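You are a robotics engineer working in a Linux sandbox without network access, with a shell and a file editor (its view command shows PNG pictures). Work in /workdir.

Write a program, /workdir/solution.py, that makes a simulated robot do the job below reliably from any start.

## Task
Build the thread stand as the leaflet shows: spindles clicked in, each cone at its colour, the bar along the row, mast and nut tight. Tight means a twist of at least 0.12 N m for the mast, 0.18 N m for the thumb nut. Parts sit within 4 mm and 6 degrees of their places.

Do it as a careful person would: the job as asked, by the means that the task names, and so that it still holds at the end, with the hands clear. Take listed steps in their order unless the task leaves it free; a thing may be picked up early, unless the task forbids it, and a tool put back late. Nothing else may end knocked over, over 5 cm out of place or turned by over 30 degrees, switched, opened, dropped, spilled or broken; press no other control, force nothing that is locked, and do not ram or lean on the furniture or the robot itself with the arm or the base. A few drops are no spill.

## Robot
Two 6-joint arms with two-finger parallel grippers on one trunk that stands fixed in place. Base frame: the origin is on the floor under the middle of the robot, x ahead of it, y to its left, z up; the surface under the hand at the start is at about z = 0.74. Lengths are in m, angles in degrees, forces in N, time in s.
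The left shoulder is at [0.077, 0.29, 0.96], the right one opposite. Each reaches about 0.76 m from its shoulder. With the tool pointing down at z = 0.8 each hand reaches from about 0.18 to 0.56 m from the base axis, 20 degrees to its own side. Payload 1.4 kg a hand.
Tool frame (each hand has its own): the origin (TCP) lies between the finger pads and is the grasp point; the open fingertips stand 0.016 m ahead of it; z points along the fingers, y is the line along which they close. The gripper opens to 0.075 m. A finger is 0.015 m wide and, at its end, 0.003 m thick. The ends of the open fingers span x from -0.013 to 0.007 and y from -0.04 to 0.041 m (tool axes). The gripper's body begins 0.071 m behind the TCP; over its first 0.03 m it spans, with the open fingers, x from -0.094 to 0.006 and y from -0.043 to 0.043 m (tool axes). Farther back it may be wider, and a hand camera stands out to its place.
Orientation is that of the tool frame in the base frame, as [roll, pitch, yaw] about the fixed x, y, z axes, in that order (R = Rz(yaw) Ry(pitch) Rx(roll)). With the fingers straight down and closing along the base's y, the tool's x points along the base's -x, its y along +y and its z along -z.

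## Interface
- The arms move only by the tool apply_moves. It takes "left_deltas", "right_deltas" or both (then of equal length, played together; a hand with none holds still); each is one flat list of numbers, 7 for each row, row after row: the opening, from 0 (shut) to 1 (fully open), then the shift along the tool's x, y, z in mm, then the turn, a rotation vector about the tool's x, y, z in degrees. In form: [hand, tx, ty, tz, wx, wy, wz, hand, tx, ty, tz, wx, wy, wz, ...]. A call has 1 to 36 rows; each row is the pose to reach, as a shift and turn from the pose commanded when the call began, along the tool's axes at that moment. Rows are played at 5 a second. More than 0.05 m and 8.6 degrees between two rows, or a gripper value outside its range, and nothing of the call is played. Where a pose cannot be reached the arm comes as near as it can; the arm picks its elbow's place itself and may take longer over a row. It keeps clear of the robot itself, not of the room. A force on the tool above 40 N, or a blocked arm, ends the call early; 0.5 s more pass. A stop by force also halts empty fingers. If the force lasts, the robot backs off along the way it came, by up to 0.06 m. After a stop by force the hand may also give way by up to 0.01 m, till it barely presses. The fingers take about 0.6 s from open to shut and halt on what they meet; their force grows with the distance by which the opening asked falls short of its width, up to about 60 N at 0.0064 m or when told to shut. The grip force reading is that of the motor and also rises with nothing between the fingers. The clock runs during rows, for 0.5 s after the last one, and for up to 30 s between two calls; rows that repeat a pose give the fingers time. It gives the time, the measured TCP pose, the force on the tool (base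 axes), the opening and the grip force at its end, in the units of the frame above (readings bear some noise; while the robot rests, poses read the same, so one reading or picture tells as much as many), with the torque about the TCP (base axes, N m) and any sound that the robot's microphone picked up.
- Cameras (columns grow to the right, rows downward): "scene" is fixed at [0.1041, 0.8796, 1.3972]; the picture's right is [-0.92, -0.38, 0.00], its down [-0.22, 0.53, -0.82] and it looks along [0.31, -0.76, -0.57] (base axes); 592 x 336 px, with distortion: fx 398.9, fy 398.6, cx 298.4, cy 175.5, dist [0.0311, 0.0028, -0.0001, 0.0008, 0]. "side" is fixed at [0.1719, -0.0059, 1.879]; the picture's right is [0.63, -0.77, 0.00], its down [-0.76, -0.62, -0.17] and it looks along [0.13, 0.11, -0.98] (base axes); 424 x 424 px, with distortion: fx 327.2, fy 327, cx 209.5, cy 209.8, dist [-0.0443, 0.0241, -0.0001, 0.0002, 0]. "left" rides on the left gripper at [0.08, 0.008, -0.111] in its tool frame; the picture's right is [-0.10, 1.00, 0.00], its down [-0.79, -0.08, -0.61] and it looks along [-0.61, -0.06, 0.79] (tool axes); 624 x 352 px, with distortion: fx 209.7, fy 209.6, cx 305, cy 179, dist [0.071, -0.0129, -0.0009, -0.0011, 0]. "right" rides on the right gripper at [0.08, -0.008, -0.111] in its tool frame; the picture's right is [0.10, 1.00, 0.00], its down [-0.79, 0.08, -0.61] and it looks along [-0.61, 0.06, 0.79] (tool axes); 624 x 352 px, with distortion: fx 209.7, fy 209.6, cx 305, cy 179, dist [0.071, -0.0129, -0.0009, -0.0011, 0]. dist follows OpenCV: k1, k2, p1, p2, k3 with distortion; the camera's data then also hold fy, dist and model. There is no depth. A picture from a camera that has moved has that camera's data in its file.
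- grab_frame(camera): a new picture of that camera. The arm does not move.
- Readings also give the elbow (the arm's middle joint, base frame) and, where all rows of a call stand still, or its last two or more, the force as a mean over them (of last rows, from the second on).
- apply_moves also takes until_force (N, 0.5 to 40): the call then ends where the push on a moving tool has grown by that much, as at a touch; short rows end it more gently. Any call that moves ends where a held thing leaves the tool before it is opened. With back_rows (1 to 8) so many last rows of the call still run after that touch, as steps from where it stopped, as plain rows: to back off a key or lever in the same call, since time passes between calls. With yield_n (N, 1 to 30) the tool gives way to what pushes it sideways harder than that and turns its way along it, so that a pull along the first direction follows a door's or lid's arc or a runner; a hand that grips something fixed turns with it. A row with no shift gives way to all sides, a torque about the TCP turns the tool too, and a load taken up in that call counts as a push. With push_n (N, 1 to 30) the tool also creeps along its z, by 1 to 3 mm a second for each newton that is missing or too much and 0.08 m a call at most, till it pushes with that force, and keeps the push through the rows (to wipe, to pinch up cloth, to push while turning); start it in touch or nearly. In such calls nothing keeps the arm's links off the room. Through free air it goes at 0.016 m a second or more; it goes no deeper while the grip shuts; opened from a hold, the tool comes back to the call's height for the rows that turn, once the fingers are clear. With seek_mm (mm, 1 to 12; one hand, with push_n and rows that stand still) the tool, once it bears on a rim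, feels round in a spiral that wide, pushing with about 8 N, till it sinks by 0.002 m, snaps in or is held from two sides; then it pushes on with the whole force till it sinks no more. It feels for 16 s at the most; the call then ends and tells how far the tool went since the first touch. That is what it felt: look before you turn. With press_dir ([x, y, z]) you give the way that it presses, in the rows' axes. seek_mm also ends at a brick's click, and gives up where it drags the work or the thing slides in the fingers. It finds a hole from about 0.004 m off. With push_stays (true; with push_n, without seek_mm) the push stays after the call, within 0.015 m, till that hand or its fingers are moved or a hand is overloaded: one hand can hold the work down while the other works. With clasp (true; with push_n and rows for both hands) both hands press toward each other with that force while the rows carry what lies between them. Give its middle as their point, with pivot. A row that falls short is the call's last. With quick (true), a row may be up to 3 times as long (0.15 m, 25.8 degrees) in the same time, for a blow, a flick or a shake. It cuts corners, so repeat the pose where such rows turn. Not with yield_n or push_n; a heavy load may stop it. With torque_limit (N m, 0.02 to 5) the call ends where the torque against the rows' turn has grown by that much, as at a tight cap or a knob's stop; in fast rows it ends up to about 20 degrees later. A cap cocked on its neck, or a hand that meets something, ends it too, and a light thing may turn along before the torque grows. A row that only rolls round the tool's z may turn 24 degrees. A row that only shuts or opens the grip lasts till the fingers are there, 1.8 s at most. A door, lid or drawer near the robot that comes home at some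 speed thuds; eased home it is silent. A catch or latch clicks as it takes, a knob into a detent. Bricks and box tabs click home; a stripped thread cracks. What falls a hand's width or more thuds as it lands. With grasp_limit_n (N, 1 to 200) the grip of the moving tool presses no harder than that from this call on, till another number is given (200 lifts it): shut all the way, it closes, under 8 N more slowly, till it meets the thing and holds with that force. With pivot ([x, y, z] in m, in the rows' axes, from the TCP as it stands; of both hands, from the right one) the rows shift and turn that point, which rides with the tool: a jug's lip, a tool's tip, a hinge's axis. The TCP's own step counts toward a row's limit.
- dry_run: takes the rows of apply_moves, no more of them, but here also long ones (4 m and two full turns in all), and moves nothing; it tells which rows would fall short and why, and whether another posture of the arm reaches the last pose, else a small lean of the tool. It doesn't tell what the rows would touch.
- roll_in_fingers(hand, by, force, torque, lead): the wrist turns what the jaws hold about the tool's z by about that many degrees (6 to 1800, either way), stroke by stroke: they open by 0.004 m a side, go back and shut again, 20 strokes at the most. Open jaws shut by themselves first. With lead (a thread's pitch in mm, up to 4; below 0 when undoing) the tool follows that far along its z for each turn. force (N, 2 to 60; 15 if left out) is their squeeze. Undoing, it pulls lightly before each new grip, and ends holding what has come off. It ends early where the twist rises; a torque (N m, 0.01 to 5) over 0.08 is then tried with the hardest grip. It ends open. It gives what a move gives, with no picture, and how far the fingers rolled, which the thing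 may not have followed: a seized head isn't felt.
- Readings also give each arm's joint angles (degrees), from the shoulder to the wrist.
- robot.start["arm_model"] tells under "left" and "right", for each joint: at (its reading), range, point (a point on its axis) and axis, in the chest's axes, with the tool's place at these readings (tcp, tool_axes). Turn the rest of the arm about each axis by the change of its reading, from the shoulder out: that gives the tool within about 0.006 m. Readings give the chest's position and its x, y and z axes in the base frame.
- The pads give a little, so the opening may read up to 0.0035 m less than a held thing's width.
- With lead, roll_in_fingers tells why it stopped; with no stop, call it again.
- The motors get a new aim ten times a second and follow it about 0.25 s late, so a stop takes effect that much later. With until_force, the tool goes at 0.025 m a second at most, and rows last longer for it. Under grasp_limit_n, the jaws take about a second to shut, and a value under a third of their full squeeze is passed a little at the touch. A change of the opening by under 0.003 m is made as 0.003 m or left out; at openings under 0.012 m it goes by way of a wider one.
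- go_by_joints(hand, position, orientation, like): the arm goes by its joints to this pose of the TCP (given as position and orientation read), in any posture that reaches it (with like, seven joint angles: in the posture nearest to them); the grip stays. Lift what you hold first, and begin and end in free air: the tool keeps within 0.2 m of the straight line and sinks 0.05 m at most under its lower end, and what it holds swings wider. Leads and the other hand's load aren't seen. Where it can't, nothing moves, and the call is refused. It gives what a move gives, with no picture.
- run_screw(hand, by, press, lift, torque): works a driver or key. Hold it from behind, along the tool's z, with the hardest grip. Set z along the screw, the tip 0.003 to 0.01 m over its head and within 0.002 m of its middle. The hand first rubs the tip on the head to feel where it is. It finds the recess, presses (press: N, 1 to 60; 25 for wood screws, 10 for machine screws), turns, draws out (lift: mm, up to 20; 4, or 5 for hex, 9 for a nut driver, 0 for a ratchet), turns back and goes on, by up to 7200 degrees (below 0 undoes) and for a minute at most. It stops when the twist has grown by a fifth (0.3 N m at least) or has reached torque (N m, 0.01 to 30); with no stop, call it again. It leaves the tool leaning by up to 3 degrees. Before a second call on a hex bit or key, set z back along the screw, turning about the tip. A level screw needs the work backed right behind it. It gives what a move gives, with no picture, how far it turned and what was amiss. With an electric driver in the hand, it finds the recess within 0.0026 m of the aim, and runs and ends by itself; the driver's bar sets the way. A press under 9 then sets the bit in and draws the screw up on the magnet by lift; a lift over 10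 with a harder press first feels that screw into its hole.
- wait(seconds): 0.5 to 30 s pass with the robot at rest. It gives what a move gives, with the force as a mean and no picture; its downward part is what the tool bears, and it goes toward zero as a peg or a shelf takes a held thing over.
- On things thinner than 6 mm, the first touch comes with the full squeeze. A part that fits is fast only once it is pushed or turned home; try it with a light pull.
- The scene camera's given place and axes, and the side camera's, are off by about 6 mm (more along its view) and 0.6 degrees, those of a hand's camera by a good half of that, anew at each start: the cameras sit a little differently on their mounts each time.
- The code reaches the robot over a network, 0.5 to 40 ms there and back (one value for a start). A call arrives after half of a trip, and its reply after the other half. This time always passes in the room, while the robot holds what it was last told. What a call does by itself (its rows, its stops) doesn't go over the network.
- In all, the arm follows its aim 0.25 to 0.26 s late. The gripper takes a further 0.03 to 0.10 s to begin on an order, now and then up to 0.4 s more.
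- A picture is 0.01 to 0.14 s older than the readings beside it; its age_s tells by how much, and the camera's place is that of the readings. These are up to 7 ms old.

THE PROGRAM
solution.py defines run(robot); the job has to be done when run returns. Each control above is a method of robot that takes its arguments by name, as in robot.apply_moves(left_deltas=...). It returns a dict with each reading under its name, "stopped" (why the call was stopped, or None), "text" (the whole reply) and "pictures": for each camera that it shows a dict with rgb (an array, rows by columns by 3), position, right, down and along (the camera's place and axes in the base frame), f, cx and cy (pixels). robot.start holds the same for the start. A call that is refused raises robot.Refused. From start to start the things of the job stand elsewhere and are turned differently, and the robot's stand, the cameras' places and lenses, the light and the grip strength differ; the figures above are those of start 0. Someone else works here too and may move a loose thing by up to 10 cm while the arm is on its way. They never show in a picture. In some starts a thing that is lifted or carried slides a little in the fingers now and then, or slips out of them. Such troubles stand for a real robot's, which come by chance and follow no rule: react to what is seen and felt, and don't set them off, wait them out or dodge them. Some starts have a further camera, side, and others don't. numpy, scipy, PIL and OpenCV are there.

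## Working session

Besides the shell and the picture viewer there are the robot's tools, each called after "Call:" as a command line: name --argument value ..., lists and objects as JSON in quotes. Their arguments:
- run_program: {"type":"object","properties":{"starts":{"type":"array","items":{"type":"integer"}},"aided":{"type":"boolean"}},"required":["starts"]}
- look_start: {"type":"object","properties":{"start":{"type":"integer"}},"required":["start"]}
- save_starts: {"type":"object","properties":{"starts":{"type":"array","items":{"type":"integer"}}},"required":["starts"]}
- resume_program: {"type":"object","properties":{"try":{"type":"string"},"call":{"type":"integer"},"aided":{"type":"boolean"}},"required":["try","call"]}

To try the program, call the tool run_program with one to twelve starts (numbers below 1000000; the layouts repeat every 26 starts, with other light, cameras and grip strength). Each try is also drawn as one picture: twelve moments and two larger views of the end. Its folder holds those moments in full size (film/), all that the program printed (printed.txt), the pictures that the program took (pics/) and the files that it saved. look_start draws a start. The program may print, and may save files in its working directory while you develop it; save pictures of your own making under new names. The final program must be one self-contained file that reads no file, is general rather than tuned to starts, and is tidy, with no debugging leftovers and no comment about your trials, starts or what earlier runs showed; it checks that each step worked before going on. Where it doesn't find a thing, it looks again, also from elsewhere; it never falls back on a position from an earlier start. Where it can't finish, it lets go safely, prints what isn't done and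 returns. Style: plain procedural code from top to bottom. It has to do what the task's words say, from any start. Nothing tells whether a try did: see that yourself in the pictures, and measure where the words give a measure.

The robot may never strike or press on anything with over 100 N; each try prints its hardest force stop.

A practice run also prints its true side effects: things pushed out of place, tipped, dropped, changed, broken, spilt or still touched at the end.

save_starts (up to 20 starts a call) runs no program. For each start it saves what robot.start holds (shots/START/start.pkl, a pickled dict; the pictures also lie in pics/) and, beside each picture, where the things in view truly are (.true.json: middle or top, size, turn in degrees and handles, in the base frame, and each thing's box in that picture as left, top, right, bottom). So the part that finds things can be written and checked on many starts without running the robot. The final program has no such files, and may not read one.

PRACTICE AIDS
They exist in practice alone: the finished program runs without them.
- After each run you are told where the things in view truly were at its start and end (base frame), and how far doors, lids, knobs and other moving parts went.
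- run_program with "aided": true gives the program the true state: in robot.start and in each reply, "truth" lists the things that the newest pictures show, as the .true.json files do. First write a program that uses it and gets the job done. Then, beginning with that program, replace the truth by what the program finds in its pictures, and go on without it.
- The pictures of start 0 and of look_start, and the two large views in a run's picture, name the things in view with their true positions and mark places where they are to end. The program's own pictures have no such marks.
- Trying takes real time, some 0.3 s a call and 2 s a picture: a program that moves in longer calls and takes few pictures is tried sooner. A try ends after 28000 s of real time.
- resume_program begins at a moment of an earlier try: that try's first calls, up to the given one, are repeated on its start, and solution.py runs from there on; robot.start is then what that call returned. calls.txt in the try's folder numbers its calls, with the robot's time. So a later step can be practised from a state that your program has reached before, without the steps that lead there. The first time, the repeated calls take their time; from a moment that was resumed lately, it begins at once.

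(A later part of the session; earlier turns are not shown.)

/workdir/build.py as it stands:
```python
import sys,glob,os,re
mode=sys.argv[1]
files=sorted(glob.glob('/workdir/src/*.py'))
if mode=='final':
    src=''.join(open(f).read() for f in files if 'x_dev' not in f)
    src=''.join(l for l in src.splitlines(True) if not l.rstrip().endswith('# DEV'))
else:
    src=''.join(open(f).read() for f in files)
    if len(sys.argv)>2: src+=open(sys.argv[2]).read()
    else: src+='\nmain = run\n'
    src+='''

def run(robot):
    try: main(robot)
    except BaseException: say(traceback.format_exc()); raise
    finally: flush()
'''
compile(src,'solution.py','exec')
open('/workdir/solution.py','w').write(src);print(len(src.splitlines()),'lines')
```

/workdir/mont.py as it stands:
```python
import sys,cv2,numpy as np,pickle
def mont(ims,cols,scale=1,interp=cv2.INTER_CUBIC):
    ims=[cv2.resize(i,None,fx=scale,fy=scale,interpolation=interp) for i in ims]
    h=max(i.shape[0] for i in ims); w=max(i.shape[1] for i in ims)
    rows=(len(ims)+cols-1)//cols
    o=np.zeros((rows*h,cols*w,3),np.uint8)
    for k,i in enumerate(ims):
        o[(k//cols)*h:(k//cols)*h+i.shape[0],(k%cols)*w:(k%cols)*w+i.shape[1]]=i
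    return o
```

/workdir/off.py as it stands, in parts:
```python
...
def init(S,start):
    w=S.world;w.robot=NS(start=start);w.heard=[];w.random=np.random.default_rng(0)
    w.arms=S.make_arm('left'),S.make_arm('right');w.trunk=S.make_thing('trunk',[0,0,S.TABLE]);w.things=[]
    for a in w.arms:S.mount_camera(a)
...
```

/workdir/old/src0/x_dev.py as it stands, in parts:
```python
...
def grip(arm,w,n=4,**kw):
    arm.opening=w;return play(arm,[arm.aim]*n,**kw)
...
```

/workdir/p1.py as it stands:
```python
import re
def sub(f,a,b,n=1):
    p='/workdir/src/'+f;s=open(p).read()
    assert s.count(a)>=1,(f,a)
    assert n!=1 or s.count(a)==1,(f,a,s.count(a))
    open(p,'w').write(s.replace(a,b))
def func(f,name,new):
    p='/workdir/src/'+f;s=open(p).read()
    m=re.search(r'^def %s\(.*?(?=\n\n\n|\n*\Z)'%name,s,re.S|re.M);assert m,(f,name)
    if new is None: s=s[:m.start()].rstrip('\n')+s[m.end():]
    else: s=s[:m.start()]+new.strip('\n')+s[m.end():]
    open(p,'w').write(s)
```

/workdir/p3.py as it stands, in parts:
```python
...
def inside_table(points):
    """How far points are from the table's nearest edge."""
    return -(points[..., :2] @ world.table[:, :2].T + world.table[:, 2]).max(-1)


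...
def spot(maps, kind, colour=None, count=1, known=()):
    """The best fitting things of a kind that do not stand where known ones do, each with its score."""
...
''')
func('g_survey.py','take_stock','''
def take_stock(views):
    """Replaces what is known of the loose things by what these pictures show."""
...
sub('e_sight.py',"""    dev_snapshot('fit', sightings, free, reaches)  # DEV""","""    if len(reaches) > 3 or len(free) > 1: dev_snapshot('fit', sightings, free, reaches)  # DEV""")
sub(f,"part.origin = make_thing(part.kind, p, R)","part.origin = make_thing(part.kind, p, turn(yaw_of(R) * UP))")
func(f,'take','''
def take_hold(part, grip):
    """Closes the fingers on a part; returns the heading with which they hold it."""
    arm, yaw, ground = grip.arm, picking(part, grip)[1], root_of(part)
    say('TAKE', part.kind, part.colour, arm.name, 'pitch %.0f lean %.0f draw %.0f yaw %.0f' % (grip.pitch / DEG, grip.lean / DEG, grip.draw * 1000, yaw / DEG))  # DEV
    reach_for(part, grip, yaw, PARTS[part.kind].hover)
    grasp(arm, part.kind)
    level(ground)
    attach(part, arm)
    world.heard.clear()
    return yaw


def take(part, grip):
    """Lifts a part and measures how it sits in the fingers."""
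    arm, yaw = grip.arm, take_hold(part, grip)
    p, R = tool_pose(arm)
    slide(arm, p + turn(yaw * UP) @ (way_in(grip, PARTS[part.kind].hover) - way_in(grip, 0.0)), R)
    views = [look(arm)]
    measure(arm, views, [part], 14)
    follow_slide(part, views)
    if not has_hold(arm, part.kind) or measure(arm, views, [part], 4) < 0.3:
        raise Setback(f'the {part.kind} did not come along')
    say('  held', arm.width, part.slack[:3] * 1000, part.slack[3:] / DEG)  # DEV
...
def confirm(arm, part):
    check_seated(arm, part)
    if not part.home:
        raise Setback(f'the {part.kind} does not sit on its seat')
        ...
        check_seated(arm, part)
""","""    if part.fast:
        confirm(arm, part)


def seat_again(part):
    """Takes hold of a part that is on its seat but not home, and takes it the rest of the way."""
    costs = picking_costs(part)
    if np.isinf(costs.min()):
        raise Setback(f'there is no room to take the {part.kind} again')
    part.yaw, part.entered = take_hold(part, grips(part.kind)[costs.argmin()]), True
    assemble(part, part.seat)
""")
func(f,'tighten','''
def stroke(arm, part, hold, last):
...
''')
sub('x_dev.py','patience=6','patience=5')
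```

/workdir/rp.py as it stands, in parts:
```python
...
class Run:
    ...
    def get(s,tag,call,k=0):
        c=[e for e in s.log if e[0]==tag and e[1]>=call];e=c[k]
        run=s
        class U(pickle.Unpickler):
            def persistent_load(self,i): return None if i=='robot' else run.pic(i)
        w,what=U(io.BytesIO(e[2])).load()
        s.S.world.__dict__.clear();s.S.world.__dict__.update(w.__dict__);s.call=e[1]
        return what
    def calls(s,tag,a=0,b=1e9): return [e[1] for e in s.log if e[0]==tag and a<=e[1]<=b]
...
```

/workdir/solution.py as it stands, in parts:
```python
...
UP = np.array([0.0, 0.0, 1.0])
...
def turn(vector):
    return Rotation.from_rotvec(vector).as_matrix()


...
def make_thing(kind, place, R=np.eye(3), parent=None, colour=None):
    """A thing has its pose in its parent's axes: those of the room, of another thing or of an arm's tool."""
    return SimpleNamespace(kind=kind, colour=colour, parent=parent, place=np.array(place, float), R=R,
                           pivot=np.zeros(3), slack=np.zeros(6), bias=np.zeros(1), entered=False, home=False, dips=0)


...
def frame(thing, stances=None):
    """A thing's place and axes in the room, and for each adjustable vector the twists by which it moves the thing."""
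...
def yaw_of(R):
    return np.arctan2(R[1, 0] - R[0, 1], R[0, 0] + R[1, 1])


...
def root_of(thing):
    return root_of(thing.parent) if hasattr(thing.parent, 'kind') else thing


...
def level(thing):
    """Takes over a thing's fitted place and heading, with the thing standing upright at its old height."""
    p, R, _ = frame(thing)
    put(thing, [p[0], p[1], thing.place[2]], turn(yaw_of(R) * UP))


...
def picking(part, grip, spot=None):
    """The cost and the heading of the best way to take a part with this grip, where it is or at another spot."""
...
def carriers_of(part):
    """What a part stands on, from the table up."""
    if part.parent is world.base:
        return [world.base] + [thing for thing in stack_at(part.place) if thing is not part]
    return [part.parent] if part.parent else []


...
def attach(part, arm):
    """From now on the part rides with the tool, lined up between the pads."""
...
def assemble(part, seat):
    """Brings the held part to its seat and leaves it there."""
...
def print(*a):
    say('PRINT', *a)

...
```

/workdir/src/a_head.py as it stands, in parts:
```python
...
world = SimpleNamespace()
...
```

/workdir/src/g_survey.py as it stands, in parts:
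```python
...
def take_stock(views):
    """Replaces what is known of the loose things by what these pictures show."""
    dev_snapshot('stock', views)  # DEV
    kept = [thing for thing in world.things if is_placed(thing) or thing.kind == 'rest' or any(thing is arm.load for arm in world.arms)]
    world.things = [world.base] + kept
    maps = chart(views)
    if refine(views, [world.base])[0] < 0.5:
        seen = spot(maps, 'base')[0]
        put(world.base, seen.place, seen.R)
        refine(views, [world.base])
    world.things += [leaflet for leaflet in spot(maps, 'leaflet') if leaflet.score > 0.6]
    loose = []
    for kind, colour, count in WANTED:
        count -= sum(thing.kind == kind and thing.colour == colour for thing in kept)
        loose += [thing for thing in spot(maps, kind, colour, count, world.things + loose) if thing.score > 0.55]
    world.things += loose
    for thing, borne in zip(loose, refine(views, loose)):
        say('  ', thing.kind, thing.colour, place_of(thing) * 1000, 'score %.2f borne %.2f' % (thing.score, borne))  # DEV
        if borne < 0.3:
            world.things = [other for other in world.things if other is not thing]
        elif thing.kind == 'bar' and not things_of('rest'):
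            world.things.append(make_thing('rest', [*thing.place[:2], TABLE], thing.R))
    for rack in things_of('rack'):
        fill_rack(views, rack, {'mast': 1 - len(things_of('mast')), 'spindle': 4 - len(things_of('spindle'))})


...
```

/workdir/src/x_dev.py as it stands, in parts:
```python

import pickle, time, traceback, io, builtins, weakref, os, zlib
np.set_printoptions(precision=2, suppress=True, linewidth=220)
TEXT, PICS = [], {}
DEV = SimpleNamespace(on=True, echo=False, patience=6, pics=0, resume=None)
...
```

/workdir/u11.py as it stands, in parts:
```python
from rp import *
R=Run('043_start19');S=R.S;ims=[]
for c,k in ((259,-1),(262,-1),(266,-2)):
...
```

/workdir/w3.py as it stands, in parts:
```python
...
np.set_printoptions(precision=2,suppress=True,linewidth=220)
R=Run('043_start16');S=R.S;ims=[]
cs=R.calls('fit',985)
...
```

```bash
cd /workdir; python3 - <<'E'
s=open('p3.py').read()
s=s.replace('''""","""    if part.fast:
        confirm(arm, part)
''',"""\"\"\",'''    if part.fast:
        confirm(arm, part)
""").replace('''    assemble(part, part.seat)
""")
func(f,'tighten\'''',"""    assemble(part, part.seat)
''')
func(f,'tighten'""")
s=s.replace('''sub(f,"part.origin = make_thing(part.kind, p, R)","part.origin = make_thing(part.kind, p, turn(yaw_of(R) * UP))")''','''sub(f,"    part.origin = make_thing(part.kind, p, R)\\n","")''')
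s=s.replace("arm, yaw, ground = grip.arm, picking(part, grip)[1], root_of(part)","arm, yaw, carriers = grip.arm, picking(part, grip)[1], carriers_of(part)")
s=s.replace("""    level(ground)
    attach(part, arm)
""","""    attach(part, arm)
    if carriers:
        level(carriers[0])
""")
s=s.replace("""    arm, yaw = grip.arm, take_hold(part, grip)
""","""    part.origin = make_thing(part.kind, *frame(part)[:2])
    arm, yaw = grip.arm, take_hold(part, grip)
""")
open('p3.py','w').write(s)
E
python3 p3.py && python3 build.py dev && python3 -m pyflakes solution.py 2>&1 | head; cat t5.py | head -50; cat lay.py | head -30
```

```text
2099 lines
python3.13: No module named pyflakes
from off import *
import time,fake
from lay import truth
S=load('abcdefghx');S.DEV.on=False;w=S.world;D=S.DEG
def layout(s):
    init(S,pickle.load(open(f'shots/{s}/start.pkl','rb')));T=truth(s);sp=[]
    for t in T:
        n=t['name'];p=[*t['centre'][:2],0.74];R=S.turn(t['yaw']*D*S.UP)
        if 'base' in n:w.base=S.make_thing('base',p,R);w.things.append(w.base)
        elif 'bar' in n:w.things+=[S.make_thing('bar',np.add(p,[0,0,.014]),R),S.make_thing('rest',p,R)]
        elif 'spindle' in n:sp.append((p,R))
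        elif 'thread cone' in n:w.things.append(S.make_thing('cone',p,colour=n.split()[0]))
        else:w.things.append(S.make_thing(n.split()[1],p))
    p,R=max(sp,key=lambda x:x[0][1]);rack=S.make_thing('rack',p+R@[.09,0,0],R);w.things.append(rack)
    w.things+=[S.make_thing('mast' if k==2 else 'spindle',[k*.045,0,.01],parent=rack) for k in range(-2,3)]
    w.things.append(S.make_thing('nut',p+R@[.17,.07,0]))
    S.play=None
if __name__=='__main__':
  for s in eval(sys.argv[1]):
    layout(s);t=time.time();out=''
    for kind in('mast','spindle','dish','adapter','cone','bar','nut'):
        out+=' '+kind[:3]
        if kind=='cone':
            bar=S.things_of('bar')[0];r=S.plan_bar_ahead(bar)
            if r:g,spot=r;S.put(bar,spot.place,spot.R);out+=' [bar %s%.0f L%.0f to %s %.0f]'%(g.arm.name[0],g.pitch/D,g.draw*1000,spot.place[:2],S.yaw_of(spot.R)/D)
        for k in range(9):
            if not S.open_seats(kind):break
            if all(S.is_placed(p) for p in S.things_of(kind)):break
            try:part,g,seat,spot=S.plan_next(kind)
            except S.Setback as e:out+=' FAIL';break
            out+=' %s%.0f'%(g.arm.name[0],g.pitch/D)+('L%.0f'%(g.draw*1000) if g.lean else '')
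            if spot is not None:S.put(part,spot.place,spot.R);out+='*';continue
            out+='/%.0f'%float(S.TEXT[-1].split()[-1])
            S.put(part,S.on_base(seat,S.PARTS[kind].seat),w.base.R,w.base)
    print(s,out,round(time.time()-t),flush=True)
import json,glob,pickle,numpy as np,os
from mont import *
def truth(s):
    out={}
    for f in glob.glob(f'shots/{s}/pics/*.true.json'):
        for t in json.load(open(f))['things']:
            out[(t['name'],tuple(t['centre']))]=t
    return list(out.values())
if __name__=='__main__':
    from collections import defaultdict
    D=defaultdict(list)
    for s in sorted(int(x) for x in os.listdir('shots')):
        T=truth(s)
        d=pickle.load(open(f'shots/{s}/start.pkl','rb'))
        b=[t for t in T if t['name']=='thread stand base'][0]
        print(s,list(d['pictures']),b['centre'],b['yaw'],d['chest position'],len(T))
        for t in T: D[t['name']].append(t['centre']+[t['yaw']]+t['size'])
    for k,v in D.items():
        v=np.array(v); print(k,len(v),v.min(0),v.max(0))
```

```bash
cd /workdir; export OMP_NUM_THREADS=1 OPENBLAS_NUM_THREADS=1; cat > lint.py <<'E'
import symtable,builtins,sys,ast,re
src=open('solution.py').read();top=symtable.symtable(src,'s','exec')
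G={s.get_name() for s in top.get_symbols() if s.is_assigned() or s.is_imported() or s.is_namespace()}
used=set()
def walk(t):
    for s in t.get_symbols():
        n=s.get_name()
        if s.is_referenced() and (s.is_global() or t is top):
            used.add(n)
            if n not in G and not hasattr(builtins,n):print('undefined',n,'in',t.get_name())
        if t is not top and s.is_local() and n in G and t.get_type()=='function' and '-s' in sys.argv:print('shadows',n,'in',t.get_name())
    for c in t.get_children():walk(c)
walk(top);print('unused',sorted(G-used))
E
python3 lint.py; sed -i 's/w.random=np.random.default_rng(0)/w.random=np.random.default_rng(0);w.setbacks=0;w.table=np.array([[-1,0,0.25],[1,0,-0.9],[0,1,-0.6],[0,-1,-0.55]])/' off.py
sed -i "s/^S=load('abcdefghx');S.DEV.on=False/S=load('abcdefghx');S.DEV.on=False;S.say=lambda *a:S.TEXT.append(' '.join(map(str,a)))/" t5.py
(timeout 550 python3 t5.py "[3,8,12,15,0,5,6,7,9,10,17,18,20]" > w2a.txt 2>&1 &); timeout 550 python3 t5.py "[16,19,21,23,1,2,4,11,13,14,22,24,25]" > w2b.txt 2>&1; sleep 5; cat w2a.txt w2b.txt
```

```text
unused ['TEXT', 'finger', 'os', 'zlib']
3  mas r35/0 spi r40/1 l45/1 r30/0 l30/0 dis r40/1 r-15/4 r25/0 r30/0 ada l40/1 r40/2 l25/0 l30/0 con l40/1 l15/3 l25/0 l25/2 bar r30/2 nut r30/2 71
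8  mas r30/0 spi r40/1 l40/1 r25/0 r30/0 dis r40/1 l45/3 r30/0 r25/0 ada l40/1 r45/4 l30/0 l15/1 con [bar l40 L7 to [0.56 0.1 ] 135] l60/5 l-20/6 l30/0 l35/4 bar l35/3 nut r25/1 74
12  mas r30/0 spi l40/1 r45/1 r20/0 r30/0 dis r40/1 r-20/5 r25/0 r25/0 ada r40/1 l0/2 l25/0 l35/0 con [bar l40 L7 to [0.56 0.05] 135] l40/2 l20/4 l25/0 l35/1 bar l30/3 nut r30/1 73
15  mas l35/1 spi r40/1 l40/1 r30/0 l25/0 dis r40/1 l40/1 r40/1 r-15/3 ada l35/1 l5/2 l20/0 l20/1 con [bar r25 L-7 to [ 0.44 -0.2 ] 0] l40/1 l10/1 l25/0 l25/0 bar r35/3 nut r40/2 73
0  mas r40/1 spi l40/1 r45/1 r35/1 r40/1 dis r40/1 l40/1 r25/0 r40/1 ada l40/1 r40/1 l30/0 l20/0 con l40/1 l10/2 l30/0 l30/0 bar l30/3 nut r40/2 70
5  mas r35/1 spi r40/1 l45/2 r35/1 r35/0 dis r40/1 l40/1 r25/0 r35/1 ada l40/1 r40/2 l20/0 l35/0 con l40/1 l60/4 l25/0 l30/1 bar r35/3 nut r35/2 70
6  mas r35/1 spi r40/1 l40/2 r35/1 r40/1 dis r40/1 l40/1 r25/0 r40/1 ada r40/1 l40/1 l25/0 l35/0 con l40/2 l55/3 l25/0 l30/0 bar r35/3 nut r35/2 69
16  mas r35/0 spi r40/1 l40/1 r20/0 r30/0 dis r40/1 l45/2 r25/0 r30/0 ada r40/1 l40/1 r25/0 l30/0 con l40/2 l15/3 l25/0 l30/0 bar r30/2 nut r35/1 71
19  mas r45/1 spi r40/1 l40/1 r30/0 l30/0 dis r40/1 l40/1 l25/0 r-15/3 ada r40/1 l40/1 l25/0 l25/0 con [bar r35 L-7 to [0.44 0.05] 90] l5/1 l5/2 l25/0 l25/0 bar r35/3 nut r40/3 77
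21  mas l50/2 spi r40/1 l40/1 l30/0 r35/0 dis r40/1 l40/1 l25/0 r25/0 ada l40/1 r45/2 l25/0 l25/0 con l5/2 l10/2 l25/0 l30/0 bar r45/3 nut r45/4 66
23  mas r45/1 spi r40/1 l40/1 r35/0 l35/1 dis r40/1 l40/1 r25/0 l30/0 ada l40/1 l10/2 l25/0 l30/0 con l40/2 l55/3 l25/0 l25/1 bar r40/3 nut r40/3 69
1  mas r35/1 spi r40/1 l50/2 r40/1 r30/0 dis r40/1 l45/2 r25/0 l30/0 ada r40/1 l35/1 l20/0 l30/0 con l40/1 l55/3 l25/0 l35/0 bar r35/3 nut r35/2 72
2  mas r45/1 spi r40/1 l40/1 r35/0 l30/0 dis l40/1 r45/1 r25/0 l30/0 ada r40/1 l40/1 l30/0 l25/0 con l40/1 l55/3 l30/0 l20/0 bar l35/3 nut r40/2 71
4  mas r40/1 spi r40/1 l45/1 r35/1 l40/1 dis r40/1 l40/1 r25/0 l25/0 ada l40/1 r40/1 l25/0 l30/0 con l40/2 l10/2 l25/0 l25/0 bar l30/3 nut r40/3 71
```

```bash
cd /workdir; export OMP_NUM_THREADS=1 OPENBLAS_NUM_THREADS=1; cat > w1.py <<'E'
from rp import *
import time
S=None
for n,k in [('043_start14',1),('043_start14',-1),('043_start1',-1),('043_start19',1),('043_start16',1),('043_start16',2),('043_start11',1),('043_start4',-1)]:
    R=Run(n,S);S=R.S;L=[];S.say=lambda *a:L.append(a)
    cs=R.calls('stock')
    views,=R.get('stock',cs[k]);t=time.time();S.take_stock(views)
    w=S.world
    print(n,cs[k],'%.1fs'%(time.time()-t),' '.join('%s:%s'%(a[1][:3],a[4].replace('score ','').replace(' borne ','/')) for a in L if len(a)==5),[ (x.kind,round(x.place[2],3)) for x in w.things if x.kind in('bar','rest')],'edge',np.round([S.inside_table(np.array(p)) for p in ([0.3,0.],[0.4,0.5],[0.4,-0.5])],3))
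E
python3 w1.py
```

```text
043_start14 60 12.8s rac:0.79/0.91 bar:0.82/0.89 con:0.91/0.95 con:0.89/0.89 con:0.82/0.41 con:0.87/0.71 dis:0.99/0.93 dis:0.98/0.97 dis:0.97/0.97 dis:0.84/0.90 ada:0.85/0.72 ada:0.78/0.78 ada:0.69/0.75 ada:0.68/0.71 nut:0.83/0.87 [('bar', np.float64(0.754)), ('rest', np.float64(0.74))] edge [0.05 0.14 0.09]
043_start14 1030 7.4s rac:0.78/0.92 bar:0.76/0.91 con:0.84/0.94 con:0.87/0.93 con:0.88/0.42 con:0.85/0.69 nut:0.63/0.79 [('bar', np.float64(0.754)), ('rest', np.float64(0.74))] edge [0.05 0.14 0.09]
043_start1 838 7.3s rac:0.78/0.98 bar:0.88/0.83 con:0.92/0.88 con:0.87/0.88 con:0.80/0.62 con:0.80/0.62 ada:0.71/0.25 nut:0.60/0.75 [('bar', np.float64(0.754)), ('rest', np.float64(0.74))] edge [0.09 0.1  0.1 ]
043_start19 59 12.4s rac:0.79/0.94 bar:0.87/0.80 con:0.91/0.84 con:0.78/0.78 con:0.76/0.44 con:0.76/0.54 dis:0.98/0.98 dis:0.98/0.96 dis:0.96/0.93 dis:0.95/0.97 ada:0.97/0.68 ada:0.97/0.70 ada:0.97/0.71 ada:0.93/0.69 nut:0.68/0.79 [('bar', np.float64(0.754)), ('rest', np.float64(0.74))] edge [ 0.14  0.22 -0.01]
043_start16 59 12.1s rac:0.82/0.92 bar:0.92/0.89 con:0.91/0.85 con:0.89/0.81 con:0.84/0.49 con:0.79/0.57 dis:0.98/0.98 dis:0.97/0.93 dis:0.97/0.84 dis:0.96/0.95 ada:0.96/0.58 ada:0.95/0.65 ada:0.93/0.57 ada:0.92/0.67 nut:0.54/0.61 [('bar', np.float64(0.754)), ('rest', np.float64(0.74))] edge [0.15 0.14 0.08]
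043_start16 1019 6.4s rac:0.74/0.08 nut:0.70/0.80 [('bar', np.float64(0.228)), ('rest', np.float64(0.74))] edge [0.15 0.14 0.08]
043_start11 60 12.5s rac:0.80/0.94 bar:0.89/0.93 con:0.91/0.88 con:0.85/0.85 con:0.71/0.49 con:0.82/0.56 dis:0.98/0.93 dis:0.98/0.98 dis:0.97/0.97 dis:0.97/0.96 ada:0.95/0.69 ada:0.95/0.71 ada:0.91/0.59 ada:0.91/0.74 nut:0.61/0.60 [('bar', np.float64(0.754)), ('rest', np.float64(0.74))] edge [0.1  0.1  0.12]
043_start4 1076 6.8s rac:0.80/0.94 bar:0.75/0.94 nut:0.72/0.79 [('bar', np.float64(0.754)), ('rest', np.float64(0.74))] edge [0.09 0.18 0.03]
```

```bash
cd /workdir; export OMP_NUM_THREADS=1 OPENBLAS_NUM_THREADS=1; cat > p4.py <<'E'
from p1 import *
f='g_survey.py'
sub(f,"""        loose += [thing for thing in spot(maps, kind, colour, count, world.things + loose)
""","""        loose += [thing for thing in spot(maps, kind, colour, count, world.things + loose + rests * (kind != 'bar'))
""")
sub(f,"        if borne < 0.3:\n","        if borne < (0.28 if thing.kind == 'cone' else 0.42):\n")
sub('x_dev.py',"TEXT, PICS = [], {}","PICS = {}")
sub('x_dev.py',", weakref, os, zlib",", weakref, os")
E
python3 p4.py; sed -i "s/S.say=lambda \*a:S.TEXT/S.TEXT=[];S.say=lambda *a:S.TEXT/" t5.py; sed -i "s/for n,k in .*/for n,k in [('043_start16',2)]:/" w1.py; python3 w1.py; python3 build.py dev; python3 lint.py
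```

```text
043_start16 1019 6.9s rac:0.73/0.98 nut:0.70/0.76 [('bar', np.float64(0.228)), ('rest', np.float64(0.74))] edge [0.15 0.14 0.08]
2099 lines
unused ['finger', 'os']
```

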